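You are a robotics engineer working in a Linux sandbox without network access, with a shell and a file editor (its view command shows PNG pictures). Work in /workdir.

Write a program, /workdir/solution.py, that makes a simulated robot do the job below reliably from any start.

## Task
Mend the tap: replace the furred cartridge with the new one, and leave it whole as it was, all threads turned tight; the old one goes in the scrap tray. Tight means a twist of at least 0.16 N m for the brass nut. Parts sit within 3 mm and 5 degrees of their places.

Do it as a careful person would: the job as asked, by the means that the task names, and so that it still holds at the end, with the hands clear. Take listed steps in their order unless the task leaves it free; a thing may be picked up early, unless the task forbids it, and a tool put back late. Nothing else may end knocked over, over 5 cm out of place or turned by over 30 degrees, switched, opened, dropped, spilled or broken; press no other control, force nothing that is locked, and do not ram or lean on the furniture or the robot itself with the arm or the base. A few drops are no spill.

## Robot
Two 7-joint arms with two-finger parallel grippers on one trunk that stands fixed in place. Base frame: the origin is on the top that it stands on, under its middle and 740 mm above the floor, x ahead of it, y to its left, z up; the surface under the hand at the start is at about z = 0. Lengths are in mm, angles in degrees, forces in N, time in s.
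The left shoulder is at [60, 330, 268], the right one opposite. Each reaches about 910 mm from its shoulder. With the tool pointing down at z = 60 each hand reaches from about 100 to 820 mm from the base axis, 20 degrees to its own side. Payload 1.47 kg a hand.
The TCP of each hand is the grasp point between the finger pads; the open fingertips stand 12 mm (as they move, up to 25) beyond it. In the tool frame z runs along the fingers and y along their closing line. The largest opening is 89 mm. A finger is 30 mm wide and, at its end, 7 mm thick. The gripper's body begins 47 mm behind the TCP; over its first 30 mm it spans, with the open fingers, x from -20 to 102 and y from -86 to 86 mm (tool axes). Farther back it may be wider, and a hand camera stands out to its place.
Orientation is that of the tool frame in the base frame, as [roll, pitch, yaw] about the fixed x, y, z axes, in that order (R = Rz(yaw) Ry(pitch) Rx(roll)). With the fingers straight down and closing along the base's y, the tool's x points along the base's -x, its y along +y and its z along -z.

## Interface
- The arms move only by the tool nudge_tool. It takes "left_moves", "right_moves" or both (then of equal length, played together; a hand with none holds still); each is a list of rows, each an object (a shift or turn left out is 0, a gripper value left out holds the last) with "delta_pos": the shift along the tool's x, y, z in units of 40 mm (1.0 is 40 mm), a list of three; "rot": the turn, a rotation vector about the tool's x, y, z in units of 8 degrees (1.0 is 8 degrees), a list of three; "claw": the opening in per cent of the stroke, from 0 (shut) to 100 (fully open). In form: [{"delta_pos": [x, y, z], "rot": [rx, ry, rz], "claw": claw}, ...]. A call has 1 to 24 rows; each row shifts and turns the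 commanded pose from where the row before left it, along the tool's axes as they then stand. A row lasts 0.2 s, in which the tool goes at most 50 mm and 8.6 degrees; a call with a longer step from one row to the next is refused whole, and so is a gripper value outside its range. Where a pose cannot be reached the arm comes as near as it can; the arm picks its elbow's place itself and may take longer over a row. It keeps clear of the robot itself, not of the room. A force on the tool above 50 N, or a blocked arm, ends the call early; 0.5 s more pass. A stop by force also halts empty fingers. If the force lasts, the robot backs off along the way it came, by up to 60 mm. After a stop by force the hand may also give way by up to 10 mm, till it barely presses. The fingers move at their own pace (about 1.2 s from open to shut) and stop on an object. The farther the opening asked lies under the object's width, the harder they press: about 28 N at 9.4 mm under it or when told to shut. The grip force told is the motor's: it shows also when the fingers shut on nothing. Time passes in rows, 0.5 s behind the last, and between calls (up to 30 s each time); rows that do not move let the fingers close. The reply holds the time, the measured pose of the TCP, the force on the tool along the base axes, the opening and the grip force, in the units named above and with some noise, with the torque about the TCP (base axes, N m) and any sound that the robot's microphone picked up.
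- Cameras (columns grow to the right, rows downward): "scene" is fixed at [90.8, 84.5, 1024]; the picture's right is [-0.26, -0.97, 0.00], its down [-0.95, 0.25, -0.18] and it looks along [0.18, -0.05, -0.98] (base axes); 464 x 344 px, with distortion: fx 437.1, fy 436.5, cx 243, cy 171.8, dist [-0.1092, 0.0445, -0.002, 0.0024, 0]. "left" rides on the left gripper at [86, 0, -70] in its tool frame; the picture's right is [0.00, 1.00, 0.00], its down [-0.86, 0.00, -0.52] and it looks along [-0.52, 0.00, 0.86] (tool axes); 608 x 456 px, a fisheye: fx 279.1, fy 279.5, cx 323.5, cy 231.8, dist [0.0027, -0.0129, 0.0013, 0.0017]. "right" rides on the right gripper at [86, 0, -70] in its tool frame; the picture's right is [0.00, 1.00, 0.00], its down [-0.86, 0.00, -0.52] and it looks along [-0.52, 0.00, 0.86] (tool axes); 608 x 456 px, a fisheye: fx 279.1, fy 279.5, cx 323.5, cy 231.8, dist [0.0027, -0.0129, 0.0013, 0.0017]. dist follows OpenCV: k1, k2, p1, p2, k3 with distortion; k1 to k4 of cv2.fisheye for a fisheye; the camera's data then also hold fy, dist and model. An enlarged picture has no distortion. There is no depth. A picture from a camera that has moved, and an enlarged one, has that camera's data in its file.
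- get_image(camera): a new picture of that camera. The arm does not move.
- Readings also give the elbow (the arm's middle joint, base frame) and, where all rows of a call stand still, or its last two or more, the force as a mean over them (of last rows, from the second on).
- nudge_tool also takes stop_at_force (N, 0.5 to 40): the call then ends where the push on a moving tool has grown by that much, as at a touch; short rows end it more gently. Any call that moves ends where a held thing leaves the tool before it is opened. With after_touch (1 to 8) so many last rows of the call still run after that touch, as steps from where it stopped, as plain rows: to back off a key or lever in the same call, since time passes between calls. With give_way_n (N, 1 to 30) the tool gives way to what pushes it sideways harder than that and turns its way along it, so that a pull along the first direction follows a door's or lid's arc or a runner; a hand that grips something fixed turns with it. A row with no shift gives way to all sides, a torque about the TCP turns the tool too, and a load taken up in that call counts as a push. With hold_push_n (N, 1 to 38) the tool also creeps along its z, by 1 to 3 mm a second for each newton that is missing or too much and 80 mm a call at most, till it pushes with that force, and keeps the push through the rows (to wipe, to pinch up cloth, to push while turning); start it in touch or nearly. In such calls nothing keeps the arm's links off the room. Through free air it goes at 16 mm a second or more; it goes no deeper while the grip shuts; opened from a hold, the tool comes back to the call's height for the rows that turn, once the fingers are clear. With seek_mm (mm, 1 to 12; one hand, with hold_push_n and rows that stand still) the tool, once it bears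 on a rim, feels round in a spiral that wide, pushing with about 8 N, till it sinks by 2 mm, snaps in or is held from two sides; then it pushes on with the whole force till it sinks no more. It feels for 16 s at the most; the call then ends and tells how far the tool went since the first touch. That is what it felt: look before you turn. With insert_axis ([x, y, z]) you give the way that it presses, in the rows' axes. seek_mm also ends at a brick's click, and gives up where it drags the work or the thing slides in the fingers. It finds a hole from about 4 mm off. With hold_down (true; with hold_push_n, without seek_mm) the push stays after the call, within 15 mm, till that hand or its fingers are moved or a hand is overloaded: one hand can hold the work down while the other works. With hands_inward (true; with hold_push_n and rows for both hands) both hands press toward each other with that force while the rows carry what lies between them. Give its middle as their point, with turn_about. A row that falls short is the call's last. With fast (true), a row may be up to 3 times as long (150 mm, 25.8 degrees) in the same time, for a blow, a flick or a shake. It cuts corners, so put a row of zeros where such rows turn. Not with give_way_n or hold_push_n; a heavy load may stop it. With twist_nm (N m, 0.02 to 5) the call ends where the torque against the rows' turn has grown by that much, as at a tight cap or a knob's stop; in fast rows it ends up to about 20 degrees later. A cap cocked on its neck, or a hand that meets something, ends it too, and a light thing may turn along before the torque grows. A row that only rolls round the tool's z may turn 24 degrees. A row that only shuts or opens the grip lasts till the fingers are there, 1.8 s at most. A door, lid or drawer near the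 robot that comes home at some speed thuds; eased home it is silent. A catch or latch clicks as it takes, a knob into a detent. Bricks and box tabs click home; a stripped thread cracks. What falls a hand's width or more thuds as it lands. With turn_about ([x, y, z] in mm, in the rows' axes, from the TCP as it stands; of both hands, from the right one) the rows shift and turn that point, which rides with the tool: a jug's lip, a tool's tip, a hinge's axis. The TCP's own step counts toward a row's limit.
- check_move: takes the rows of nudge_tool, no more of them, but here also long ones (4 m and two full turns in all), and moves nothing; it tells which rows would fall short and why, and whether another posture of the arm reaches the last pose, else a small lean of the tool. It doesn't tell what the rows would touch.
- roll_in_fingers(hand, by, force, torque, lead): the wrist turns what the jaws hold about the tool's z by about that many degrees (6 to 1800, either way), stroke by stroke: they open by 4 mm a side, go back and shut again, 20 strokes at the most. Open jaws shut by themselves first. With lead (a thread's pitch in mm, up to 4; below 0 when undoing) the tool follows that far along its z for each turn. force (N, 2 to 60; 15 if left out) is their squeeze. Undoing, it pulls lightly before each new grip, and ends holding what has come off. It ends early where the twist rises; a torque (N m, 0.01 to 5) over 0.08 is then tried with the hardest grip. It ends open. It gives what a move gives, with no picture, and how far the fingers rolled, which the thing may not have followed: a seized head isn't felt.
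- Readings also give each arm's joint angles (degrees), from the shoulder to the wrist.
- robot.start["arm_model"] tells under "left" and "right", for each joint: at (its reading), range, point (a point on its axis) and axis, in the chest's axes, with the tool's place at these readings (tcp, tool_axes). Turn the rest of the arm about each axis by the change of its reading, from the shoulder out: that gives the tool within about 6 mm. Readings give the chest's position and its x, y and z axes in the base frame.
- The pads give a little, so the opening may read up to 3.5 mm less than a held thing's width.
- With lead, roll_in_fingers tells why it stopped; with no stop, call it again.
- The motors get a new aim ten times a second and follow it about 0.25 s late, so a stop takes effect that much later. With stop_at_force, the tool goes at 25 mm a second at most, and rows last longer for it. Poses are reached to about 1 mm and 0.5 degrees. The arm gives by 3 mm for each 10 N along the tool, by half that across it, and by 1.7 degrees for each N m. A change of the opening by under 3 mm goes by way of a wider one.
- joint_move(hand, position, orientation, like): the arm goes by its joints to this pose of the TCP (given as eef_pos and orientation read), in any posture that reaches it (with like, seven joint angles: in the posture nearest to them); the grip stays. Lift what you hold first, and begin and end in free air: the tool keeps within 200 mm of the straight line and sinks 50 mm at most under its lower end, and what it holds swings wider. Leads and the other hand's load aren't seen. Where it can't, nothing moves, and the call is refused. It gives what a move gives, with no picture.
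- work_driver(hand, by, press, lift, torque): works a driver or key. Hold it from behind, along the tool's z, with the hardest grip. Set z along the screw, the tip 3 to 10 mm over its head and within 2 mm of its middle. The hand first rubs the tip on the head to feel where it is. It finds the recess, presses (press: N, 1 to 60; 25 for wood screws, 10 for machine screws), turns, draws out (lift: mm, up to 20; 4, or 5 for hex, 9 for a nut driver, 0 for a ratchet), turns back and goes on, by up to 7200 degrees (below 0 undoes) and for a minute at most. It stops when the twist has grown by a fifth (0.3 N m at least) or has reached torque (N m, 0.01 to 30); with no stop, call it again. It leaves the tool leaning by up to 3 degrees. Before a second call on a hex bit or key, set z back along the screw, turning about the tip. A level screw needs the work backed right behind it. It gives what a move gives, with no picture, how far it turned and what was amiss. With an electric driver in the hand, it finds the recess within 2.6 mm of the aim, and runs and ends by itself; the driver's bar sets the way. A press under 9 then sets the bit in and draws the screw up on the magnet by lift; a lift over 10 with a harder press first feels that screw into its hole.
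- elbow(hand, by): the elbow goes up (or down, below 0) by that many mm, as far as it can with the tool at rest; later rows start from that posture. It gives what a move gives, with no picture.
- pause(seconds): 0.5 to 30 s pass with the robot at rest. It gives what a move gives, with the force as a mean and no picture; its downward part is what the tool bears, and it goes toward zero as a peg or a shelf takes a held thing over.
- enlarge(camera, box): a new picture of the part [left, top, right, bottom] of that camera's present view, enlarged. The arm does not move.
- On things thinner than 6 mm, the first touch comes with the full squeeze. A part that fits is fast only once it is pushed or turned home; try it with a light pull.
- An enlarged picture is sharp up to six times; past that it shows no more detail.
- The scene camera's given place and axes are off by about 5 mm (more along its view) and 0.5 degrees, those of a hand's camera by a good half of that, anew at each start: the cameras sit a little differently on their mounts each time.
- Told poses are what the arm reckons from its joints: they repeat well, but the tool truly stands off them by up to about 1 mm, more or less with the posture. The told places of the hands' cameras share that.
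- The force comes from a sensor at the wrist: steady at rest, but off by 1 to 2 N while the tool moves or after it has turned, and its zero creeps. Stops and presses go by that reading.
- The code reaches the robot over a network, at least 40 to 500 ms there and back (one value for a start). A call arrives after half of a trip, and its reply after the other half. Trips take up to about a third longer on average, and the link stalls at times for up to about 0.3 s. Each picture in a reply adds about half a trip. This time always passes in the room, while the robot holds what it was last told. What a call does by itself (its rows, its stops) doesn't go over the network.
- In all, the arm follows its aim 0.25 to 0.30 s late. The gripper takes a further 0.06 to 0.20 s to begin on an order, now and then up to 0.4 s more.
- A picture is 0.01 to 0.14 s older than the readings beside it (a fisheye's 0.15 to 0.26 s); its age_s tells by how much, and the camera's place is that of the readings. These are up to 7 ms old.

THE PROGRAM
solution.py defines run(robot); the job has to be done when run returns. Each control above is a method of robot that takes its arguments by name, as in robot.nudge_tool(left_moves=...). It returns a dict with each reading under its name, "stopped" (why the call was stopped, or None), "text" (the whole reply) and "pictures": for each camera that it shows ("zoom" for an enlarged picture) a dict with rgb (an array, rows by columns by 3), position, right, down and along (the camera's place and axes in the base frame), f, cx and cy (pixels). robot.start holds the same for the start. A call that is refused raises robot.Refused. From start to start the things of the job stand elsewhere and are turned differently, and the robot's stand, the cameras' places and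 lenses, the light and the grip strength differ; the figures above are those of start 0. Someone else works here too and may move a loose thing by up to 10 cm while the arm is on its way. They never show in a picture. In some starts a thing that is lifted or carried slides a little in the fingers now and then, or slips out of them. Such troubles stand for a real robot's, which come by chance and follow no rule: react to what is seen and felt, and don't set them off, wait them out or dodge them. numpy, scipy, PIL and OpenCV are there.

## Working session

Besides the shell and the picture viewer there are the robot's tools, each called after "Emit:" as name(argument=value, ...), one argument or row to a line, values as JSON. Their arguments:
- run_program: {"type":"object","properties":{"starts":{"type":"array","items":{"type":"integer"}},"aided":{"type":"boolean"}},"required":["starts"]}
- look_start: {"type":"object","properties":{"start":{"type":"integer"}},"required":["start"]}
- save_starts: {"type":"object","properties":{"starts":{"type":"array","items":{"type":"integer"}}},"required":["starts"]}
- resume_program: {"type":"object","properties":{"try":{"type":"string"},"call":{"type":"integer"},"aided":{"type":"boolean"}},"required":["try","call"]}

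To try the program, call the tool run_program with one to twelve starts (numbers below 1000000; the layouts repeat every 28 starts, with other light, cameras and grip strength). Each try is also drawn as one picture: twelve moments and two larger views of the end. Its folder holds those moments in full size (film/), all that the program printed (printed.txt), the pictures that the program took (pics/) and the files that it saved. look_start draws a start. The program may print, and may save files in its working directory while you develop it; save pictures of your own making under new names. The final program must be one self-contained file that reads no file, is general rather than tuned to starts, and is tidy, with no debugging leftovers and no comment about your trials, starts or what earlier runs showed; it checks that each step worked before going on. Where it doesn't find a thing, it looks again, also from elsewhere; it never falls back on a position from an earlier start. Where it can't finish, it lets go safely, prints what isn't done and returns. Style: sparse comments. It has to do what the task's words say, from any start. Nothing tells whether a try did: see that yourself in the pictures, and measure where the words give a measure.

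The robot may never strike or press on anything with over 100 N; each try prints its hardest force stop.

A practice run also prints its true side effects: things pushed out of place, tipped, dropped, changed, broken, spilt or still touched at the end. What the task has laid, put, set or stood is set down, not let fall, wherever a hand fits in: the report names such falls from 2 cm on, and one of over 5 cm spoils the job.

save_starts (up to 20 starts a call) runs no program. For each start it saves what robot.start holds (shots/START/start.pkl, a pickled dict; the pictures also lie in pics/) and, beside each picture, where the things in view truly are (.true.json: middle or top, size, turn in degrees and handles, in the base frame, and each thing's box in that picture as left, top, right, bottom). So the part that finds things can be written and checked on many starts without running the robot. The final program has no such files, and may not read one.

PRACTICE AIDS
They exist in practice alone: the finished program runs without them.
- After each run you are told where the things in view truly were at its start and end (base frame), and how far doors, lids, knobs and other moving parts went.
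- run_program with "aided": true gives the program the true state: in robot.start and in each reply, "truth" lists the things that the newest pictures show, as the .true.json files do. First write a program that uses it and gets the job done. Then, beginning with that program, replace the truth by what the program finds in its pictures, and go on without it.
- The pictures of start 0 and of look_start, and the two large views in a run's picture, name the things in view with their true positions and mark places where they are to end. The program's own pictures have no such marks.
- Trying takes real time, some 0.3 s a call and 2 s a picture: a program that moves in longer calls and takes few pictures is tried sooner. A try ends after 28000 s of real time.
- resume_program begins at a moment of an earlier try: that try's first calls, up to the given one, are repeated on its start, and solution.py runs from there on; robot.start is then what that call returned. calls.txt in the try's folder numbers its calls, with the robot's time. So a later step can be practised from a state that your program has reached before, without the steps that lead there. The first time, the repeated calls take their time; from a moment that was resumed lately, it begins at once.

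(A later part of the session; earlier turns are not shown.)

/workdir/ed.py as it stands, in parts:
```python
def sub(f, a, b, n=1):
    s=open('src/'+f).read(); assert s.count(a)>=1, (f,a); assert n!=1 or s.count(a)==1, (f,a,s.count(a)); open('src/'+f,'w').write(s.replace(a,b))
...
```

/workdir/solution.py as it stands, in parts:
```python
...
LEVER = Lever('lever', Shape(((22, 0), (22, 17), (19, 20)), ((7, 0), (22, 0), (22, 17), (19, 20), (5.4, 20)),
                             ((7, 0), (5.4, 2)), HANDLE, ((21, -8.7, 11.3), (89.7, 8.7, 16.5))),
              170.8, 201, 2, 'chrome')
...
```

```bash
cd /workdir && cat src/e_job.py
```

```text
GOOD = .45  # share of a shape's edges that a picture has to show
SKIM, LOW, HIGH, TOP = 48., 112., 220., 285.  # heights that clear the tray, the loose parts, the tap, and all else
LAYERS = {OLD: 0, NEW: 0, NUT: 1, SHROUD: 2, LEVER: 3, CAP: 4}  # how many parts lie under each on the tap
RUN_IN = 120.  # length of the straight way along the fingers to a grip
YAWS = range(-90, 166, 15)
LOOKOUTS = ((330, 60), (330, -220), (260, -80), (400, -80), (330, 230), (400, -380))
PARKING = np.array([340., -200, 0])  # parts are set down in free places round here
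SHOULDER = np.array([60., -330, 0])
STAND = (Block(upright(-20 * X), (45, 0), 45, 120), Block(upright(-35 * X), (35, 0), 25, 400),
         *(Block(upright([60, y, 0]), (0, 0), 68, 400) for y in (-330, 330)))
ASIDE = Pose(np.array([260., 560, 400]), down(180))
HANDOVER = upright([370, -6, 344], 90)  # of the lever, its handle toward the left hand
HANDOVER_POSTURE = (3, -22, -14, 150, 80, 95)


def stretch(points):
    """Level distance from the right shoulder."""
    return np.linalg.norm((points - SHOULDER) * FLAT, axis=-1)


class Job:
    def __init__(self, robot):
        self.hand, self.spare = Hand(robot, 'right'), Hand(robot, 'left')
        self.on_tap = [OLD, NUT, SHROUD, LEVER, CAP]
        self.where = {}
        self.strays, self.tried, self.blocked = [], [], []
        self.sight_errors = [0.]
        self.bench = self.tap = self.tray = None
        self.part = self.held = self.doubtful = None
        self.tap_lost, self.far_edge = False, np.inf

    # Getting about

    def blocks(self, but=None):
        wall = Block(upright((self.far_edge + 200) * X), (200, 2000), 0, np.inf)
        return [self.plate(), self.spout(), wall, *STAND, *self.tray_walls(), *self.strays, *self.part_blocks(but)]

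    def plate(self):
        return Block(self.tap, (75, 70), 2, PLATE_TOP)

    def spout(self):
        return Block(self.tap @ upright(90 * X), (70, 0), 15, 140)

    def tray_walls(self):
        return [Block(self.tray @ upright(side * middle), half, 4, self.tray.pos[2] + 30)
                for middle, half in ((40 * Y, (62, 0)), (62 * X, (0, 40))) for side in (-1, 1)]

    def part_blocks(self, but):
        blocks = [Block(self.tap, (0, 0), 28, 205)]
        for part, pose in self.where.items():
            if part is but:
                continue
            middle, radius, top = pose(part.middle), part.shape.radius, part.top(pose)
            if part.quarters(pose) == 1 and part is not LEVER:
                blocks.append(Block(upright(middle, heading(pose.rot[:, 2])), (part.middle[2], radius), 0, top))
            else:
                blocks.append(Block(upright(middle, pose.yaw), (part.middle[0], 0), radius, top))
        return blocks

    def over_tap(self, pose):
        return np.linalg.norm((pose.pos - self.tap.pos) * FLAT) < 15

    def above(self, tool, floor=None):
        """The pose, kept off the wall and raised until hand and load clear the floor height, or else what is near."""
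        load = [self.held(self.part.corners)] if self.part else []
        points = tool(np.vstack([hull(24), hull(70 if self.part else 89), *load]))
        back, lowest = X * min(self.far_edge - 25 - points[:, 0].max(), 0), points[:, 2].min()
        if floor is None:
            floors = np.array([SKIM if self.part else LOW, LOW, HIGH])
            room = self.bench.room(points + back + UP * (floors[:, None, None] - lowest), self.blocks(but=self.part))
            floor = min(floors[room > 20], default=TOP)
        return tool.shifted(back + UP * max(floor - lowest, 0))

    def go(self, tool, opening=None):
        """Up, across and down to the pose; a load is carried no higher than the things on the way ask for."""
        hand, start = self.hand, self.hand.aim
        shift, spin = (tool.pos - start.pos) * FLAT, hand.spin(start, tool)
        shares = np.linspace(0, 1, int(max(np.linalg.norm(shift) / 34, np.linalg.norm(spin) / 8)) + 2)
        path = [self.above(Pose(start.pos * FLAT + share * shift, start.rot @ turn(share * spin))) for share in shares]
        floors = ndimage.maximum_filter1d([pose.pos[2] for pose in path], 3)
        slope = 0 if self.part else np.interp(shares, (0, 1), np.maximum(floors[[0, -1]], (start.pos[2], tool.pos[2])))
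        *via, end = (pose.at(height) for pose, height in zip(path, np.maximum(floors, slope)))
        level = end.pos[2] < tool.pos[2] + 3
        stopped = hand.move(tool if level else end, via, opening=opening, settle=2 * level)
        if not level and not stopped:
            stopped = hand.move(tool, step=5, settle=2, stop_at_force=12)
        if stopped or np.linalg.norm(hand.pose.pos - tool.pos) > 12:
            self.blocked.append(tool)
            raise Retry('the hand did not get there') if len(self.blocked) < 4 else Failed('the way is blocked')

    def reaches(self, poses):
        """With the wrist low and close to the shoulder, the forearm would come down on the bench."""
        wrists = np.array([pose(-250 * UP) for pose in poses])
        cramped = ((wrists[:, 2] < 200) & (stretch(wrists) < 275)).any()
        walled = any(pose(hull(70))[:, 0].max() > self.far_edge + 32 for pose in poses)
        blocked = any(pose.near(other, 30, 30) for pose, other in product(poses, self.blocked))
        return not (cramped or walled or blocked) and self.hand.reaches([self.above(poses[0]), *poses])

    def easiest(self, tools, costs, part, floor=0.):
        """Index of the reachable tool pose that best trades room round the hand against cost."""
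        spans = [part.span(self.where[part], tool) for tool in tools]
        hulls = np.array([tool(np.vstack([hull(span), hull(span + 16)])) for tool, span in zip(tools, spans)])
        room = self.bench.room(hulls, self.blocks(but=part))
        sunk = np.maximum(floor - hulls[..., 2].min(1), 0)
        failed = np.array([sum(40 * tool.near(other, 8, 20) + 40 * pinch_alike(tool, other) for other in self.tried)
                           for tool in tools])
        for i in np.argsort(costs + failed + 10 * (np.maximum(5 - room, 0) + sunk) - np.minimum(room, 25)):
            if sunk[i] < 10 and self.reaches([tools[i] @ upright(-RUN_IN * UP), tools[i], self.above(tools[i])]):
                return i
        raise Failed(f'the {part.name} is out of reach')

    def free_places(self, cloud, part):
        """Bare, level places with room round the points of cloud, the handiest first."""
        bench = self.bench
        places = (bench.cells + UP * bench.level[..., None])[::3, ::3][bench.flat_room()[::3, ::3] > part.extent + 10]
        places = places[(stretch(places) > 235) & (stretch(places) < 620) & (places[:, 0] > 140) & (places[:, 0] < 570)]
        blocks, options = self.blocks(but=part), []
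        for yaw in (self.tap.yaw, *YAWS[::2]):
            room = bench.room(places[:, None] + upright(0 * X, yaw)(cloud), blocks)
            cost = np.linalg.norm(places - PARKING, axis=1) + abs(wrap(yaw - self.tap.yaw)) - 12 * np.minimum(room, 32)
            options += [(c, place, yaw) for c, place, r in zip(cost, places, room) if r > 8]
        options = sorted(options, key=lambda option: option[0])[:400]
        return [upright(place, yaw) for _, place, yaw in options[::len(options) // 41 + 1]]

    # Looking

    def lookouts(self, near=None, surveyed_first=False):
        """Wide views of the bench: of the given point, from the two places of the survey, and from others."""
        close = [] if near is None else [near[:2] + [55, 0]]
        surveyed = sorted(LOOKOUTS[:2], key=lambda place: np.linalg.norm(place - close[0]) if close else 0)
        for x, y in (*(surveyed + close if surveyed_first else close + surveyed), *LOOKOUTS[2:]):
            arm = np.array([np.clip(x, 240, 420), max(y, -400), 0]) - SHOULDER
            tool = Pose(SHOULDER + arm * min(1, 550 / np.linalg.norm(arm)) + UP * 400, down(165) @ turn(20 * Y))
            self.hand.move(tool, [self.above(self.hand.aim, HIGH)], opening=None if self.part else 89, settle=1)
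            yield self.hand.picture()

    def survey(self):
        self.spare.move(ASIDE)
        views = []
        for view in self.lookouts():
            views.append(view)
            if len(views) < 2:
                continue
            self.bench = Bench(views)
            self.tray = self.bench.tray(view) or self.bench.tray(views[0])
            if self.tray:
                break
        else:
            raise Failed('the scrap tray was not found')
        self.find_tap(views[0])
        self.calibrate()
        for view in views:
            view.remount(self.hand.mount_error)
        self.bench = Bench(views)
        self.far_edge = self.bench.far_edge()
        self.bench.mark_unknown(self.blocks())
        self.search(NEW, self.tray.pos)
        self.bench.mark_unknown(self.blocks())

    def find_tap(self, first):
        """By its red cap."""
        def red_spots(view):
            return [spot for spot in self.bench.spots(self.bench.tinted(view, 'red', 203)) if spot[0] > 140][:3]

        for view in self.lookouts(next(iter(red_spots(first)), None)):
            for spot in red_spots(view):
                close = self.hand.zoom(spot + UP * 170, 120)
                fit = close.fit(HEAD, upright(spot), (7, 7, 3, 0, 0, 0))
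                if fit.match > .35:
                    turns = [upright(fit.pose.pos, yaw) for yaw in range(0, 360, 4)]
                    fit = close.best_fit([PLATE, *stack_of([SHROUD, LEVER, CAP])], turns, (1, 1, 1, 0, 0, 2))
                    self.place_tap(fit.pose.at(0))
                    return
        raise Failed('the tap was not found')

    def calibrate(self):
        """Find how the camera sits on its mount, by viewing the tap from several sides and heights."""
        sights = []
        for yaw, height in ((160, 400), (160, 265), (40, 265), (-80, 265), (40, 400), (self.tap.yaw, 265)):
            self.hand.move(Pose(self.tap.pos + UP * height, down(yaw)), settle=2)
            view = self.hand.zoom(self.tap(UP * 185), 48)
            fit = view.fit(HEAD, self.tap, (5, 5, 4, 0, 0, 0))
            if fit.match > .4:
                sights.append((view, view.camera.inverse()(fit.pose(UP * 195))))
        if len(sights) < 4:
            raise Failed('the tap cannot be seen well enough')

        def misfit(values):
            out = [values[:3] / 3, values[3:6] / .3, [(values[8] - 195) / .7]]
            for view, seen in sights:
                view.remount(values[:6])
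                miss = view.camera.inverse()(values[6:]) - seen
                along = miss @ unit(seen)
                out += [(miss - along * unit(seen)) / .15, [along / .8]]
            return np.concatenate(out)

        values = least_squares(misfit, np.r_[np.zeros(6), self.tap(UP * 195)], loss='soft_l1').x
        self.hand.mount_error = values[:6]
        self.place_tap(Pose(values[6:] * FLAT, self.tap.rot))

    def place_tap(self, pose):
        self.tap = upright(pose.pos, pose.yaw)
        self.where.update({part: self.tap.shifted(UP * part.seat) for part in self.on_tap})

    def sight_tap(self):
        """Update the tap's pose from close by; returns the view."""
        stack = [NECK, *stack_of(self.on_tap)]
        view = self.hand.zoom(self.tap(UP * (stack[-1][1] + stack[-1][0].height - 15)), 55)
        fit = view.fit(stack, self.tap, (2.5, 2.5, .4, 0, 0, 0))
        if view.match(stack, fit.pose, slack=3) < .38:
            self.tap_lost = True
            raise Retry('the tap is not where it was')
        plate = view.refine([PLATE], fit.pose, (1, 1, 2, 0, 0, 2), reach=3)
        self.place_tap(Pose(fit.pose.pos, plate.pose.rot if plate.match > .15 else self.tap.rot))
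        return view

    def find_tap_again(self):
        stack = [PLATE, NECK, *stack_of(self.on_tap)]
        turns = [upright(self.tap.pos, self.tap.yaw + yaw) for yaw in range(-40, 41, 5)]
        for _ in self.lookouts(self.tap.pos):
            fit = self.hand.zoom(self.tap(UP * 100), 200).best_fit(stack, turns, (55, 55, 0, 0, 0, 3))
            if fit.match > .3:
                self.place_tap(fit.pose)
                self.tap_lost = False
                return
        raise Failed('the tap is no longer seen')

    def identify(self, part, point, sure):
        """The best fit of the part to what lies in line with the point, at rest on the level or else sloping."""
        view = self.hand.zoom(point, part.extent + 45)
        ray = view.camera.pos - point
        raised = min(block.distance(point) for block in (self.plate(), *self.tray_walls())) < 30
        play, fits = (8 + part.extent / 4,) * 2 + (5, 5, 5, 5), []
        for sloping, floor in product((False, True), (6, 40) if raised else (6,)):
            rests = [rest.shifted(UP * floor) for rest in part.rests(sloping)]
            rests = [rest.shifted(FLAT * (point + ray * (rest(part.middle) - point)[2] / ray[2])) for rest in rests]
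            fit = view.best_fit(part.stack, rests, play)
            if sloping and .25 < fit.match < sure:
                fit = best([fit, view.jiggle(part, [fit.pose, part.flipped(fit.pose)])])
            # The spout can pass for the lever's handle.
            line = np.linspace(fit.pose(part.middle), view.camera.pos, 60)
            on_spout = (self.spout().distance(line[np.abs(line[:, 2] - 115) < 25]) < 0).any()
            fits.append(Fit(fit.pose, fit.match - .04 * sloping - .2 * on_spout))
            if fits[-1].match > sure:
                break
        return best(fits)

    def identify_on_tap(self, part):
        """The best fit of the part to the top of the tap, where it may have fallen home or hang askew."""
        view = self.hand.zoom(self.tap(UP * (part.entry + part.core[2])), part.extent + part.middle[0] + 30)
        ways = product(np.linspace(part.seat, part.entry - 3, 3), range(0, 360, 6 if part is LEVER else 45), (0, 12, 24))
        guesses = [Pose(self.tap(UP * z), turn(UP * yaw) @ turn(slope * Y)) for z, yaw, slope in ways]
        return view.best_fit(part.stack, guesses, (3, 3, 4, 5, 5, 5))

    def search(self, part, near, misses=()):
        """Look for the part on the tap and all over the bench: by colour and by what has changed, then by edges."""
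        bench = self.bench
        allowed = np.all([block.distance(bench.cells) > 5 for block in self.part_blocks(part)], 0)
        odds = np.where(bench.unknown_room > 0, 1, .2) / (1 + (bench.distance(near) / 150) ** 2)
        height = min(part.shape.height, 25) + 4
        fits, sure = [], .5 if part is LEVER else .62

        def note(fit):
            missed = sum(np.linalg.norm(fit.pose(part.core) - miss(part.core)) < 12 for miss in misses)
            fits.append(Fit(fit.pose, fit.match * .7 ** missed))

        for count, view in enumerate(self.lookouts(near, surveyed_first=part is not NEW)):
            self.tray = bench.tray(view) or self.tray
            marks, changed = bench.tinted(view, part.tint, height), bench.changed(view, height)
            if changed is not None:
< truncated lines 271-438 >
...t
        pose = hand.aim @ self.held
        if not self.over_tap(pose) or pose.pos[2] > part.entry + 4:
            return True
        pull = {'step': 2, 'stop_at_force': 20} if part is CAP else {'step': 3, 'stop_at_force': 14}
        return not hand.rise(part.entry + 6 - pose.pos[2], free=False, **pull)

    def take(self, part, tool):
        self.grasp(part, tool)
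        if part is NUT and self.over_tap(self.where[part]):
            self.unscrew()
        if part in self.on_tap:
            self.on_tap.remove(part)
        if not self.draw_off():
            self.release()
            raise Retry('it sticks')

    def release(self):
        hand = self.hand
        self.where[self.part] = hand.pose @ self.held
        hand.open(hand.width + 16)
        self.part = self.held = None

    def set_down(self, place):
        """Lower the held part to that pose under it until it rests, and let go."""
        hand = self.hand
        seen = self.look_in_hand()
        tool = place @ self.held.inverse()
        if not hand.move(tool.shifted(UP * (12 if seen else 35)), step=5, stop_at_force=8):
            if not hand.move(tool.shifted(-UP * 14), step=1.6, stop_at_force=3, free=False):
                raise Retry('it found no rest')
        if hand.pose.pos[2] > tool.pos[2] + 15 and seen:
            self.strays.append(Block(place, (0, 0), 45, 95))
            raise Retry('something lies under it')
        self.release()

    def park(self, part, then=()):
        """Set the part down in the open, where the hand can also go through the poses of then."""
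        rest = part.rest(part.quarters(Pose(0 * X, down(0)) @ self.held))
        cloud = [pose(hull(part.opening)) for pose in (rest @ self.held.inverse(), part.grips(rest, [0])[0][0], *then)]
        cloud += [[part.extent * r * toward(a) for a in range(0, 360, 30) for r in (.4, .9)]]
        for _ in range(5):
            for place in self.free_places(np.vstack(cloud), part):
                tool, path = place @ rest @ self.held.inverse(), [place @ pose for pose in then]
                if all(self.reaches(poses) for poses in ([tool], path) if poses):
                    break
            else:
                break
            beside = [tool @ upright(side * (part.extent + 55) * Y) for side in (-1, 1)]
            self.go(self.above(min(beside, key=lambda pose: abs(stretch(pose.pos) - 400))))
            if self.is_bare(place.pos, part.extent + 6):
                self.go(self.above(tool))
                self.set_down(place @ rest)
                return place
        raise Failed(f'there is no room for the {part.name}')

    def tip_up(self, part):
        """Set the held part down and stand it upright, by quarter turns of a leaning hand."""
        hand, turns = self.hand, []
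        up, back = upright(40 * UP), upright(-60 * UP)
        for quarters in range(part.quarters(self.where[part]), 0, -1):
            before, after = part.rest(quarters), part.rest(quarters - 1)
            first, second = (rest(part.core)[2] + 11 for rest in (before, after))
            pick = Pose(X * (max(second, 25) - after(part.middle)[2]) + UP * max(first, 30.5), down(0) @ turn(-20 * Y))
            turns.append((before, after, pick, after @ before.inverse() @ pick))
        place = self.park(part, [pose for *_, pick, stand in turns for pose in (pick, up @ stand, stand, stand @ back)])
        for before, after, pick, stand in turns:
            self.go((place @ pick).at(LOW + 30), part.opening)
            seen = self.look_at(part, self.where[part])
            found = seen and part.levelled(seen, place.yaw) @ before.inverse()
            if not found or found.lean > 5 or abs(wrap(found.yaw - place.yaw)) > 30:
                raise Retry('it has not stayed as it was put')
            place = found.at(place.pos[2])
            self.where[part] = place @ before
            self.grasp(part, place @ pick)
            if hand.move(place @ up @ stand, [place @ up @ pick]):
                raise Retry('the arm met something')
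            self.set_down(place @ after)
            hand.move(hand.aim @ back, step=15)
        self.go(self.above(Pose(hand.aim.pos, down(place.yaw))))

    def turn_over(self, part):
        """Pass the lever to the other hand, which rolls it over by its handle, and take it back."""
        hand, spare = self.hand, self.spare
        quarters = part.quarters(self.where[part])
        self.look_in_hand()
        self.go(HANDOVER @ part.rest(quarters) @ self.held.inverse())
        self.look_in_hand()
        lever = hand.pose @ self.held
        handle = lever @ Pose(np.array([74, 0, 14]), turn(-90 * Y))
        back, posture = upright(-70 * UP), spare.joints
        try:
            spare.swing(handle @ back, (*HANDOVER_POSTURE, 90 * quarters - 129))
            if spare.move(handle, step=5, opening=50, settle=1, stop_at_force=8):
                raise Retry('the other hand did not get there')
            spare.shut(18)
            lever = spare.pose.inverse() @ lever
            self.release()
            hand.move(self.above(HANDOVER @ upright(-part.middle * FLAT, 180) @ part.grip, HANDOVER.pos[2] + 55),
                      [hand.aim @ upright(-40 * UP)], opening=part.opening, settle=1)
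            spare.roll(90 * quarters, step=12)
            self.where[part] = self.look_at(part, spare.pose @ lever) or spare.pose @ lever
            self.grasp(part, upright(self.where[part].pos, hand.aim.yaw) @ part.grip)
        finally:
            spare.open(50)
            spare.move(spare.aim @ back, step=15)
            spare.swing(ASIDE, posture)
        self.park(part)

    def scrap(self, part):
        for _ in range(4):
            floors = [self.tray @ upright(UP * TRAY_FLOOR, yaw) for yaw in (90, 270, 60, 120, 240, 300)]
            tools = [floor @ self.held.inverse() for floor in floors]
            costs = np.array([abs(wrap(tool.yaw - self.tap.yaw)) / 20 for tool in tools])
            choice = self.easiest(tools, costs, part)
            self.go(self.above(tools[choice], HIGH))
            if self.sight_tray() < 12:
                self.hand.move(self.above(tools[choice]))
                self.set_down(upright(self.tray.pos + UP * TRAY_FLOOR, floors[choice].yaw))
                self.hand.rise(85, settle=2)
                seen = self.look_at(part, self.where[part])
                self.where[part] = seen or self.where[part]
                self.hand.move(self.above(self.hand.aim, HIGH), settle=1)
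                self.sight_tray()
                if not seen or not self.in_tray(part):
                    raise Retry('it is not seen in the tray')
                return
        raise Failed('the tray does not stay in place')

    # Work on the tap

    def regrip_nut(self, axis, height, wrist):
        """Open, turn the wrist back to that angle and grip the nut again, centred on its axis."""
        hand = self.hand
        hand.open(62)
        hand.move(upright(axis * FLAT + UP * height, hand.aim.yaw) @ NUT.grip, step=2)
        hand.roll(wrist - hand.wrist)
        hand.shut(NUT.width)
        self.held = NUT.grip.inverse()

    def unscrew(self):
        hand, nut = self.hand, self.where[NUT].pos
        height = nut[2]
        for _ in range(11):
            if height > 130.7:
                start = hand.aim
                if not hand.rise(7, step=1, stop_at_force=4, free=False):
                    return
                hand.move(start, step=2, free=False)
            self.regrip_nut(nut, height, 110)
            if not hand.roll(-240, rise=1, **({'step': 10, 'twist_nm': .2} if height > 130 else {})):
                height = min(height + 1, 132.5)
                continue
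            # A nut that has caught on the first thread comes free only after it has been turned in a little.
            self.regrip_nut(nut, height, -60)
            hand.roll(160, rise=-.7, step=10, twist_nm=.14)
        raise Failed('the nut does not come off')

    def tighten(self):
        hand = self.hand
        height = (hand.pose @ self.held).pos[2]
        for stroke in range(12):
            self.regrip_nut(self.tap.pos, height, -130)
            if stroke == 0:
                hand.rise(-1.2, step=1, free=False)
            wrist = hand.wrist
            if hand.roll(230, rise=-1, step=10, twist_nm=.14) and self.draw_tight():
                return
            height = max(height - (hand.wrist - wrist) / 240, NUT.seat)
        raise Retry('the nut does not draw tight')

    def draw_tight(self):
        """Turn on in small steps, reading the twist against that of the open hand."""
        hand = self.hand
        hand.open(62)
        zero = hand.moment[2]
        hand.shut(NUT.width)
        for _ in range(14):
            hand.roll(3, step=1.5)
            if hand.moment[2] - zero > .25:
                return True
        return False

    def lower(self, part, tool):
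        """Slide the held part onto the tap; returns whether it got down to its seat."""
        hand = self.hand
        hand.move(tool.at(hand.aim.pos[2]), step=10)
        if hand.move(tool.shifted(UP * (part.entry - part.seat + 4)), step=5, settle=1, stop_at_force=8):
            return False
        for _ in range(4):
            hand.move(tool.shifted(-UP * 8), step=1 if part is CAP else 1.5, stop_at_force=12, free=False)
            if hand.pose.pos[2] - tool.pos[2] < (7 if part is NUT else 3.5):
                return True
            # It bears on a chamfer, whose sideways push points to the middle.
            caught, force = hand.pose, hand.force
            hand.rise(-3, step=1, settle=2, free=False)
            tool = caught.at(tool.pos[2]).shifted(1.2 * unit((hand.force - force) * FLAT))
            hand.move(tool.at(caught.pos[2] + 2), step=1.5, free=False)
        return False

    def press_cap(self):
        """Push the cap home with the shut fingertips."""
        hand = self.hand
        touch = CAP.seat + CAP.shape.height + overhang(0)
        hand.move(hand.aim.at(touch + 14), step=10)
        hand.open(0)
        hand.move(hand.aim.at(touch - 8), step=1, stop_at_force=20, free=False)
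        hand.move(hand.aim.at(touch + 8), step=3)

    def mount(self, part):
        hand = self.hand
        hand.snapped = False
        for _ in range(3):
            self.go(self.above(self.tap @ self.held.inverse() @ upright([-25, -48 * (part is LEVER), 0]), HIGH))
            if not self.look_in_hand() or self.held.lean < 170 or self.held.pos[2] < part.grip.pos[2] - 2:
                raise Retry('it has shifted in the fingers')
            view = self.sight_tap()
            axis = self.tap
            if part in (LEVER, CAP):
                axis = view.refine([STEM], axis, (.5, .5, 0, 0, 0, 0), reach=.8).pose
            if self.lower(part, axis.shifted(UP * part.seat) @ self.held.inverse()):
                break
            if not self.draw_off():
                raise Retry('it sticks')
        else:
            raise Retry('it does not go on')
        if part is NUT:
            self.tighten()
        self.release()
        if part is CAP and not hand.snapped:
            self.press_cap()
        hand.move(hand.aim.at(252), step=20, opening=part.opening, settle=2)
        seat = self.tap.shifted(UP * part.seat)
        seen = self.look_at(part, seat)
        if not seen:
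            raise Retry('it is not seen on the tap')
        self.where[part] = seen
        if seen.pos[2] - seat.pos[2] > 2 or seen.lean > 4.5 or (part is CAP and not hand.snapped):
            raise Retry('it is not home')
        self.on_tap.append(part)

    def align_lever(self):
        """Returns whether the lever already points along the spout."""
        tool = self.hover(LEVER)
        error = wrap(self.where[LEVER].yaw - self.tap.yaw)
        if abs(error) >= 2:
            self.grasp(LEVER, tool)
            self.hand.roll(error, step=3)
            self.release()
        return abs(error) < 2

    # The job

    def let_go(self):
        """Set down whatever is still held, lift the open hand clear, and find what has slipped."""
        hand, part = self.hand, self.part
        if hand.loaded and self.draw_off():
            self.park(part)
        lost = self.part and hand.pose @ self.held
        self.part = self.held = None
        hand.open(max(hand.width + 8, part.opening if part else 0))
        hand.move(self.above(hand.aim, HIGH), step=20)
        if lost:
            self.search(part, lost.pos)

    def stand_clear(self):
        hand = self.hand
        if hand.loaded:
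            self.go(self.above(Pose(PARKING, hand.aim.rot)))
            hand.move(hand.aim.at(0), step=5, stop_at_force=4, free=False)
            self.release()
        hand.move(self.above(hand.aim, HIGH + 90))

    def transfer(self, part, deliver):
        """Take the part and deliver it, or first set it upright; returns whether it was delivered."""
        tool = self.hover(part)
        if part is OLD and self.in_tray(part):
            return True
        self.take(part, tool)
        quarters = part.quarters(self.where[part])
        if not quarters and self.held.near(part.grip.inverse(), 12, 12):
            deliver(part)
            return True
        if quarters and part is not LEVER:
            self.tip_up(part)
        elif quarters and self.held.rot[0, 0] < 0 and not part.by_handle(self.where[part], tool):
            self.turn_over(part)
        else:
            self.park(part)
        return False

    def persist(self, name, attempt):
        troubled, self.blocked = False, []
        for _ in range(12):
            try:
                if troubled:
                    self.let_go()
                troubled = False
                if attempt():
                    return
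            except Retry as trouble:
                print(f'{name}: {trouble}; trying again')
                troubled = True
        raise Failed('too many tries came to nothing')

    def steps(self):
        yield 'stand the new cartridge up', lambda: not NEW.quarters(self.where[NEW]) or self.transfer(NEW, self.park)
        for part in (CAP, LEVER, SHROUD, NUT):
            yield f'take off the {part.name}', partial(self.transfer, part, self.park)
        yield 'put the furred cartridge in the tray', partial(self.transfer, OLD, self.scrap)
        for part in (NEW, NUT, SHROUD, LEVER, CAP):
            yield f'fit the {part.name}', partial(self.transfer, part, self.mount)
        yield 'point the lever along the spout', self.align_lever


def run(robot):
    job = Job(robot)
    steps = list(job.steps())
    try:
        job.survey()
        while steps:
            job.persist(*steps[0])
            steps.pop(0)
    except (Failed, Retry, robot.Refused) as trouble:
        print(f'Stopped: {trouble}. Not done: ' + ', '.join(name for name, _ in steps))
        with suppress(Failed, Retry, robot.Refused):
            job.let_go()
    with suppress(Failed, Retry, robot.Refused):
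        job.stand_clear()
```

```bash
cd /workdir && awk 'length>120 {print FILENAME": "FNR": "$0}' src/[a-e]_*.py; sed -n 265,445p src/e_job.py
```

```text
src/e_job.py: 251:         ways = product(np.linspace(part.seat, part.entry - 3, 3), range(0, 360, 6 if part is LEVER else 45), (0, 12, 24))
            fits.append(Fit(fit.pose, fit.match * .7 ** missed))

        for count, view in enumerate(self.lookouts(near, surveyed_first=part is not NEW)):
            self.tray = bench.tray(view) or self.tray
            marks, changed = bench.tinted(view, part.tint, height), bench.changed(view, height)
            if changed is not None:
                marks = marks + .5 * (changed & bench.foreign(view, height))
                odds[~ndimage.binary_dilation(changed, iterations=3)] *= .1
            if len(self.on_tap) == LAYERS[part]:
                note(self.identify_on_tap(part))
            for spot in bench.spots(marks * allowed, odds)[:3]:
                if fits and fits[-1].match > sure:
                    break
                note(self.identify(part, spot + UP * height, sure))
                odds[bench.distance(spot) < 35] *= .4
            if fits and best(fits).match > max(sure - .03 - .04 * count, .4):
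                self.where[part], self.doubtful = best(fits).pose, part if part.squat else None
                self.strays = [block for block in self.strays if block.distance(self.where[part].pos) > 20]
                return
            odds[ndimage.binary_erosion(np.isfinite(bench.bare(view)), iterations=4)] *= .2
        raise Failed(f'the {part.name} was not found')

    def views_round(self, part):
        """Pictures of the part from both its sides; none if the arm cannot take both."""
        pose, views = self.where[part], []
        for yaw in (pose.yaw + 90, pose.yaw - 90):
            tool = self.above(Pose(pose(part.middle) + UP * 140, down(yaw)))
            if not self.reaches([tool]):
                return []
            self.go(tool)
            views.append(self.hand.zoom(pose(part.middle), part.extent + 30))
        return views

    def examine(self, part, views):
        """Settle how the part lies; returns those of the two pictures that show it."""
        pose = self.where[part]
        guesses = [Pose(pose(part.middle) - rot @ part.middle, rot) for rot in part.lookalikes(pose)]
        for shown, enough in ((views, .4), (views[:1], .5), (views[1:], .5)):
            sight = Sight(shown)
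            fit = sight.best_fit(part.stack, guesses, (6, 6, 9, 5, 5, 5))
            fit = best([fit, sight.jiggle(part, [fit.pose, part.flipped(fit.pose)], 3)])
            if fit.match > enough:
                self.where[part], self.doubtful = fit.pose, None
                return shown
        return []

    def look_at(self, part, pose, views=()):
        """The part's pose if it is near the given one, either way up; else None."""
        sight = Sight([self.hand.zoom(pose(part.middle), part.extent + 16), *views])
        fits = []
        for guess in (pose, pose.at(part.entry - 4) if self.over_tap(pose) else part.flipped(pose)):
            fits.append(best(sight.measure(part, guess, (5, 5, depth, 1.5, 1.5, 4)) for depth in (.8, 3)))
        if not self.over_tap(pose):
            fits[1] = Fit(fits[1].pose, fits[1].match - .05)
            if best(fits).match < .55:
                fits.append(sight.jiggle(part, [pose]))
        return best(fits).pose if best(fits).match > GOOD else None

    def look_in_hand(self):
        """Measure how the part sits in the fingers; returns whether it was made out."""
        part, hand = self.part, self.hand
        view = hand.zoom((hand.pose @ self.held)(part.middle), part.extent + 16)
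        tool = view.told @ hand.mount.inverse()
        fits = []
        for pitch in (0, 8, -8, 16, -16, 25, -25, 35, -35):
            fit = view.measure(part, tool @ pitched(pitch) @ self.held, (5, .8, 6, .5, 4, 2), tool.rot)
            fits.append(Fit(fit.pose, fit.match - abs(pitch) / 400))
            if fit.match > .55:
                break
        if best(fits).match < .4:
            return False
        held = tool.inverse() @ best(fits).pose
        # Where nothing slid, the shift along x is the steady error between a view from above and one in the hand.
        if np.abs(held.pos - self.held.pos).max() < 2:
            self.sight_errors.append(held.pos[0] - self.held.pos[0])
        self.held = held.shifted(-X * np.median(self.sight_errors))
        return True

    def is_bare(self, place, radius):
        """Look whether the place is still free; what lies there becomes an obstacle."""
        bench, hand, view = self.bench, self.hand, self.hand.picture()
        hidden = np.zeros(view.rgb.shape[:2])
        for points in (self.held(self.part.corners), fingers(hand.width + 10)):
            cv2.fillConvexPoly(hidden, cv2.convexHull(view.project(hand.pose(points)).astype(np.int32)), 1)
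        pixels = view.project(bench.cells)
        shown = view.inside(pixels, 60) & (view.sample(ndimage.maximum_filter(hidden, 25), pixels) == 0)
        covered = ndimage.binary_opening(np.isnan(bench.bare(view)) & shown, iterations=2)
        taken = covered & (bench.distance(place) < radius)
        if taken.any():
            self.strays.append(Block(upright(bench.cells[taken].mean(0)), (0, 0), 45, 95))
        return not taken.any()

    def sight_tray(self):
        """Update the tray's pose; returns how far it has moved."""
        old, tray = self.tray, self.bench.tray(self.hand.picture())
        if not tray:
            tray = next(filter(None, map(self.bench.tray, self.lookouts(old.pos))), None)
        if not tray:
            raise Failed('the scrap tray is no longer seen')
        self.tray = tray
        return np.linalg.norm(tray.pos - old.pos)

    def in_tray(self, part):
        x, y, z = self.tray.inverse()(self.where[part](part.core))
        return abs(x) < 52 and abs(y) < 30 and z < 36

    # Taking and setting down

    def grips(self, part, pose):
        """Tool poses that grip the part, and how awkward each one is."""
        level, tilt = part.levelled(pose, pose.yaw), part.tilt(pose)
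        ways = [(upright(0 * X), 0), (upright(8 * X), 18), (upright(-8 * X), 22)]
        ways += [(pitched(angle).shifted(x * X - 5 * UP), 1.5 * abs(angle) + abs(x))
                 for angle in (-20, 20, -42, 42) for x in (0, -7, 7)]
        yaws = (self.tap.yaw if self.over_tap(pose) else pose.yaw, self.tap.yaw, *YAWS)
        grips = [(tilt @ tool @ way, cost + extra) for way, extra in ways for tool, cost in part.grips(level, yaws)]
        return [tool for tool, _ in grips], np.array([cost + max(150 - tool.lean, 0) for tool, cost in grips])

    def approach(self, part):
        """Bring the open hand over the part and look; returns the part's pose, or None, and which grip suits it."""
        pose, views = self.where[part], []
        if part is self.doubtful or part.quarters(pose) or part.slopes(pose):
            views = self.views_round(part)
            if views:
                views = self.examine(part, views)
                if not views:
                    return None, None
            pose = self.where[part]
        tools, costs = self.grips(part, pose)
        choice = 0 if self.over_tap(pose) else self.easiest(tools, costs, part, pose(part.corners)[:, 2].min())
        tool = tools[choice]
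        self.tried.append(tool)
        sight = tool @ upright(X * (tool.inverse()(pose(part.middle))[0] - part.middle[0]))
        back = (max(part.top(pose) + 48, LOW + 26) - sight.pos[2]) / sight.rot[2, 2]
        sight = sight @ upright(back * UP)
        self.go(sight if self.over_tap(pose) else self.above(sight), part.span(pose, tool) + 16)
        return self.look_at(part, pose, views), choice

    def hover(self, part):
        """Find the part under the open hand; returns the pose from which to grip it."""
        misses = []
        for _ in range(7):
            if self.tap_lost:
                self.find_tap_again()
            seen, choice = self.approach(part)
            pose = self.where[part]
            if seen:
                self.where[part] = seen
                if seen.near(pose, 20, 20) and part.quarters(seen) == part.quarters(pose):
                    return self.grips(part, seen)[0][choice]
            elif part in self.on_tap:
                self.tap_lost = True
            else:
                misses.append(pose)
                self.search(part, pose.pos, misses)
        raise Failed(f'the {part.name} cannot be made out')

    def grasp(self, part, tool):
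        """Come in along the fingers and shut them; a touch shortly before the end only ends the way early."""
        hand, pose = self.hand, self.where[part]
        entry = tool @ upright(UP * max((hand.aim.pos[2] - tool.pos[2]) / tool.rot[2, 2], -RUN_IN))
        hand.move(entry.at(hand.aim.pos[2]), step=20)
        if hand.move(tool, [entry], step=5, settle=1, stop_at_force=8):
            if not hand.pose.near(tool, 6, 3):
                raise Retry('the fingers met something')
            hand.move(hand.aim @ upright(-1.5 * UP), step=2)
        hand.shut(part.span(pose, tool))
        self.tried.clear()
        tilt = part.tilt(pose)
        self.part, self.held = part, hand.pose.inverse() @ tilt @ part.levelled(pose, (tilt.inverse() @ tool).yaw)

    def draw_off(self):
        """Pull the held part gently off the tap, if it is on it; returns False if it is stuck."""
        hand, part = self.hand, self.part
        pose = hand.aim @ self.held
        if not self.over_tap(pose) or pose.pos[2] > part.entry + 4:
            return True
        pull = {'step': 2, 'stop_at_force': 20} if part is CAP else {'step': 3, 'stop_at_force': 14}
        return not hand.rise(part.entry + 6 - pose.pos[2], free=False, **pull)

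    def take(self, part, tool):
```

```bash
cd /workdir && ls runs | tail -30; cat show.sh; cat build.sh
```

```text
035_start199
035_start200
035_start201
035_start202
035_start203
035_start204
035_start205
035_start206
035_start207
036_start199
037_start199
038_start14
038_start15
038_start17
039_start15
040_start15
041_start225
041_start226
041_start227
041_start228
041_start230
041_start233
041_start234
041_start236
041_start237
041_start238
041_start239
041_start241
042_start237
043_start234
# show.sh RUN from to
cut -c1-${W:-230} runs/$1/log.txt | awk '/^      fit/ && $NF<0.33 && !/lean 0.0/ {next} {print}' | sed 's/stopped in row \([0-9]*\) (right hand): FORCE.*/FSTOP \1/; s/  */ /g' | awk -v a=$2 -v b=$3 '/^ ?[0-9]+ [0-9.]+ [rl] /{n=$1} n>=a && n<=b && NF {print}'
cd /workdir; cat src/a_geom.py src/b_vision.py src/c_hand.py src/d_bench.py src/e_job.py > final.py
cp final.py solution.py
for f in "$@"; do cat src/$f >> solution.py; done
python3 -m pyflakes solution.py 2>/dev/null | head; python3 -c "import solution" && wc -l solution.py
```

```bash
cd /workdir && python3 - <<'E'
from ed import sub
sub('src/e_job.py' if False else 'e_job.py' if False else 'src/e_job.py', """        ways = product(np.linspace(part.seat, part.entry - 3, 3), range(0, 360, 6 if part is LEVER else 45), (0, 12, 24))
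""", """        yaws = range(0, 360, 6 if part is LEVER else 45)
        ways = product(np.linspace(part.seat, part.entry - 3, 3), yaws, (0, 12, 24))
""")
E
cat ed.py; sh build.sh; awk 'length>120' solution.py | wc -l; W=200 sh show.sh 042_start237 0 60 | head -120
```

```text
def sub(f, a, b, n=1):
    s=open('src/'+f).read(); assert s.count(a)>=1, (f,a); assert n!=1 or s.count(a)==1, (f,a,s.count(a)); open('src/'+f,'w').write(s.replace(a,b))
def block(f, a, b, new):
    s=open('src/'+f).read(); i=s.index(a); j=s.index(b,i+1) if b else len(s); open('src/'+f,'w').write(s[:i]+new+s[j:])
1594 solution.py
1
## survey cpu 1
 fit n=3 pos [299.01 73.37 -3.9 ] lean 0.0 yaw 0.0 match 0.63
 fit n=3 pos [299.04 73.19 -6.64] lean 0.0 yaw 93.0 match 0.53
## calibrate cpu 3
 fit n=3 pos [301.1 73.27 -4.58] lean 0.0 yaw 93.0 match 0.58
 fit n=3 pos [301.78 72.3 -4.01] lean 0.0 yaw 93.0 match 0.59
 fit n=3 pos [302.13 67.17 -3.78] lean 0.0 yaw 93.0 match 0.52
 fit n=3 pos [297.69 69.18 -3.78] lean 0.0 yaw 93.0 match 0.47
 fit n=3 pos [303.56 67.29 -3.11] lean 0.0 yaw 93.0 match 0.49
 fit n=3 pos [303.32 69.32 -4.01] lean 0.0 yaw 93.0 match 0.49
 CAL [-1.91 0.49 -3.31 -0.43 -0.34 -0.11] [300.45 69.53 0. ] 92.97970138221912 true [311.0, -205.0, 15.0] yaw -60.0 tilt 0 @514
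## search new cartridge cpu 4
 fit n=3 pos [352.85 -79.28 7.23] lean 0.2 yaw -0.0 match 0.75
!! edge 672.0
 4 518.7 r [298.8 65.4 245.7] e [0. 0. 0.1] yaw 93.0 lean 1.9 F [-0.3 -0.3 0.2] M [ 0.05 -0.05 -0.01] w 60.0 J7 -36 
## search lever cpu 5
 5 522.2 r [329.3 59.2 400.2] e [-0.7 -0.8 0.2] yaw 165.0 lean 20.1 F [ 0.2 -0.4 0.2] M [ 0.07 -0.03 -0.09] w 88.8 J7 -115 
 fit n=7 pos [297.03 64.87 197.98] lean 28.2 yaw 89.4 match 0.46
 ONTAP lever [296.25 99.49 191.15] lean 28.2 match 0.46 true [298.0, 102.0, 192.0] yaw -89.0 tilt 25 @522
 fit n=8 pos [305.01 101.16 69.4 ] lean 92.0 yaw 95.3 match 0.33
 fit n=8 pos [277.16 92.45 76.75] lean 87.9 yaw 94.9 match 0.35
 fit n=10 pos [275.6 168.14 22.17] lean 87.9 yaw -89.1 match 0.34
 fit n=10 pos [301.55 180.81 67.47] lean 92.2 yaw -88.8 match 0.37
 fit n=10 pos [301.27 187.62 66. ] lean 92.2 yaw -88.5 match 0.36
 11 576.9 r [ 328.9 -220.7 398.7] e [-1.1 -0.7 -1.3] yaw 164.9 lean 20.2 F [ 0. -0.3 -0.4] M [ 0.07 -0.04 -0.08] w 88.8 J7 -149 
 fit n=13 pos [298.46 68.31 192.89] lean 25.1 yaw 98.9 match 0.48
 ONTAP lever [291.37 102.62 188.54] lean 25.1 match 0.48 true [298.0, 102.0, 192.0] yaw -89.0 tilt 25 @577
 fit n=15 pos [ 692.39 -604.95 12.27] lean 43.2 yaw 85.1 match 0.33
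 fit n=16 pos [ 691.56 -604.16 13.14] lean 43.1 yaw 78.4 match 0.33
 fit n=16 pos [ 696.34 -589.75 11.94] lean 43.5 yaw 84.7 match 0.33
 18 610.3 r [292. 102.6 328.9] e [ 0.63 -0.02 0.36] yaw -171.5 lean 0.4 F [-0.7 -1.2 0.8] M [ 0.21 -0.2 -0.07] w 88.8 J7 -126 
 21 616.0 r [291.6 102.5 328.6] e [ 0.23 -0.12 0.06] yaw 13.8 lean 0.1 F [ 0.1 -0.2 -0.4] M [0.02 0.03 0.02] w 88.8 J7 48 
 22 617.6 r [291.6 102.5 328.6] e [ 0.23 -0.12 0.06] yaw 8.9 lean 0.1 F [-0.2 0.3 0. ] M [-0.06 -0.01 0.01] w 88.8 J7 53 
 fit n=23 pos [300.21 67.23 194.51] lean 24.8 yaw 91.1 match 0.74
 fit n=23 pos [300.22 67.22 194.52] lean 24.9 yaw 91.1 match 0.74
 EXAMINED lever 2 [297.26 102.25 191.32] lean 24.9 [-20.91 -13.44 2.45] true [298.0, 102.0, 192.0] yaw -89.0 tilt 25 @618 tray [ 234.95 -119.36 8. ] 10.0 true [236.0, -118.0, 22.0] yaw 100.0 t
 24 634.3 r [281.5 95.6 318.4] e [ 0.4 -0. 0.33] yaw 91.0 lean 24.9 F [-0.3 -0.7 0.4] M [ 0.13 -0.04 0.05] w 60.0 J7 -15 
 25 637.3 r [280.9 95.7 268.4] e [-0.2 0.1 0.01] yaw 91.0 lean 25.0 F [-0.3 0.2 0.4] M [-0.01 -0.03 0.01] w 60.0 J7 -12 
 fit n=26 pos [300.27 67.14 194.81] lean 25.0 yaw 91.2 match 0.71
 fit n=26 pos [300.27 67.14 194.81] lean 25.0 yaw 91.2 match 0.71
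 fit n=26 pos [300.27 67.14 194.81] lean 25.0 yaw 91.2 match 0.71
 fit n=26 pos [300.27 67.14 194.81] lean 25.0 yaw 91.2 match 0.71
 SEEN lever [297.27 102.14 191.45] yaw 91.2 lean 25.0 true [298.0, 102.0, 192.0] yaw -89.0 tilt 25 @637
## take lever cpu 100
 27 640.4 r [280.9 95.7 268.5] e [-0.37 -0.08 0.11] yaw 91.0 lean 25.0 F [-0.2 0.1 0.8] M [0.03 0. 0.01] w 60.0 J7 -12 
 28 643.8 r [294.6 76.2 219. ] e [ 0.36 -0.04 0.81] yaw 91.0 lean 25.1 F [ 0.3 0.2 -0.1] M [-0.04 0.04 -0.03] w 60.0 J7 -12 
 29 645.7 r [294.4 76.2 219.2] e [ 0.07 -0.03 0.81] yaw 91.0 lean 25.1 F [0.1 0.3 0.4] M [-0.06 0.03 -0.04] w 44.1 J7 -12 
 30 647.3 r [294.1 76.3 231.9] e [-0.23 0.07 0.51] yaw 91.1 lean 25.1 F [ 0. -0.9 -1.3] M [0.1 0.01 0.03] w 44.1 J7 -13 
## mount lever cpu 100
 31 649.9 r [254. 42.2 247.6] e [-0.11 0.35 0.93] yaw 92.9 lean 0.2 F [ 0.1 -0.1 -1.8] M [-0.01 0.04 -0.02] w 44.1 J7 -35 
 fit n=32 pos [253.53 42.46 220.53] lean 0.0 yaw 92.9 match 0.68
 HELD lever True [ 0.39 -0.74 26.88] [0.41 0.3 0.05] true [252.0, 76.0, 231.0] yaw -87.0 tilt 0 @650
 fit n=33 pos [299.11 68.18 -0.84] lean 0.0 yaw 93.0 match 0.59
 TAP [299.11 68.18 -0.84] 93.0
 34 652.9 r [300.1 67.6 247. ] e [ 0.05 -0.4 0.1 ] yaw 92.9 lean 0.6 F [ 0.1 0.4 -1.7] M [-0.08 0.05 -0.03] w 44.1 J7 -34 
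 35 654.5 r [299.8 67.4 231.3] e [-0.25 -0.6 0.25] yaw 92.9 lean 0.6 F [ 0.2 -0.1 -0.9] M [0.01 0.03 0.01] w 44.1 J7 -33 
 36 659.9 r [300.1 67.8 197.2] e [ 0.05 -0.2 8.35] yaw 92.9 lean 0.5 F [ 0. -0.5 2.9] M [0.02 0.02 0. ] w 44.1 J7 -33 
 37 661.6 r [300.4 68. 197.1] e [0.35 0. 8.25] yaw 93.0 lean 0.4 F [-0.7 0. 0.1] M [-0.03 -0.06 0. ] w 44.1 J7 -33 FSTOP 5
 LOWER lever True [0.35 0. 0.25]
 38 662.9 r [300.4 68. 197.1] e [0. 0. 0.] yaw 93.0 lean 0.4 F [-0.4 0.3 -0.6] M [-0.04 -0.06 0. ] w 60.3 J7 -33 
 39 665.1 r [300.2 67.4 252.3] e [-0.2 -0.6 0.3] yaw 93.0 lean 0.4 F [ 0. 0. -0.5] M [0.01 0. 0. ] w 60.3 J7 -34 
 fit n=40 pos [300.2 67.58 170.49] lean 2.8 yaw 92.9 match 0.62
 fit n=40 pos [300.19 67.6 170.55] lean 2.8 yaw 92.9 match 0.62
 SEEN lever [298.31 101.84 178.91] yaw 92.9 lean 2.8 true [299.0, 102.0, 180.0] yaw -87.0 tilt 3 @665
 41 668.5 r [300.5 67.2 335.4] e [ 0.3 -0.2 -0.09] yaw 93.0 lean 0.4 F [ 0.1 0. -0.6] M [ 0. 0.03 -0.01] w 60.3 J7 -35 Traceback (most recent call last):
  File "<stdin>", line 2, in <module>
  File "/workdir/ed.py", line 2, in sub
    s=open('src/'+f).read(); assert s.count(a)>=1, (f,a); assert n!=1 or s.count(a)==1, (f,a,s.count(a)); open('src/'+f,'w').write(s.replace(a,b))
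      ~~~~^^^^^^^^^^
FileNotFoundError: [Errno 2] No such file or directory: 'src/src/e_job.py'
```

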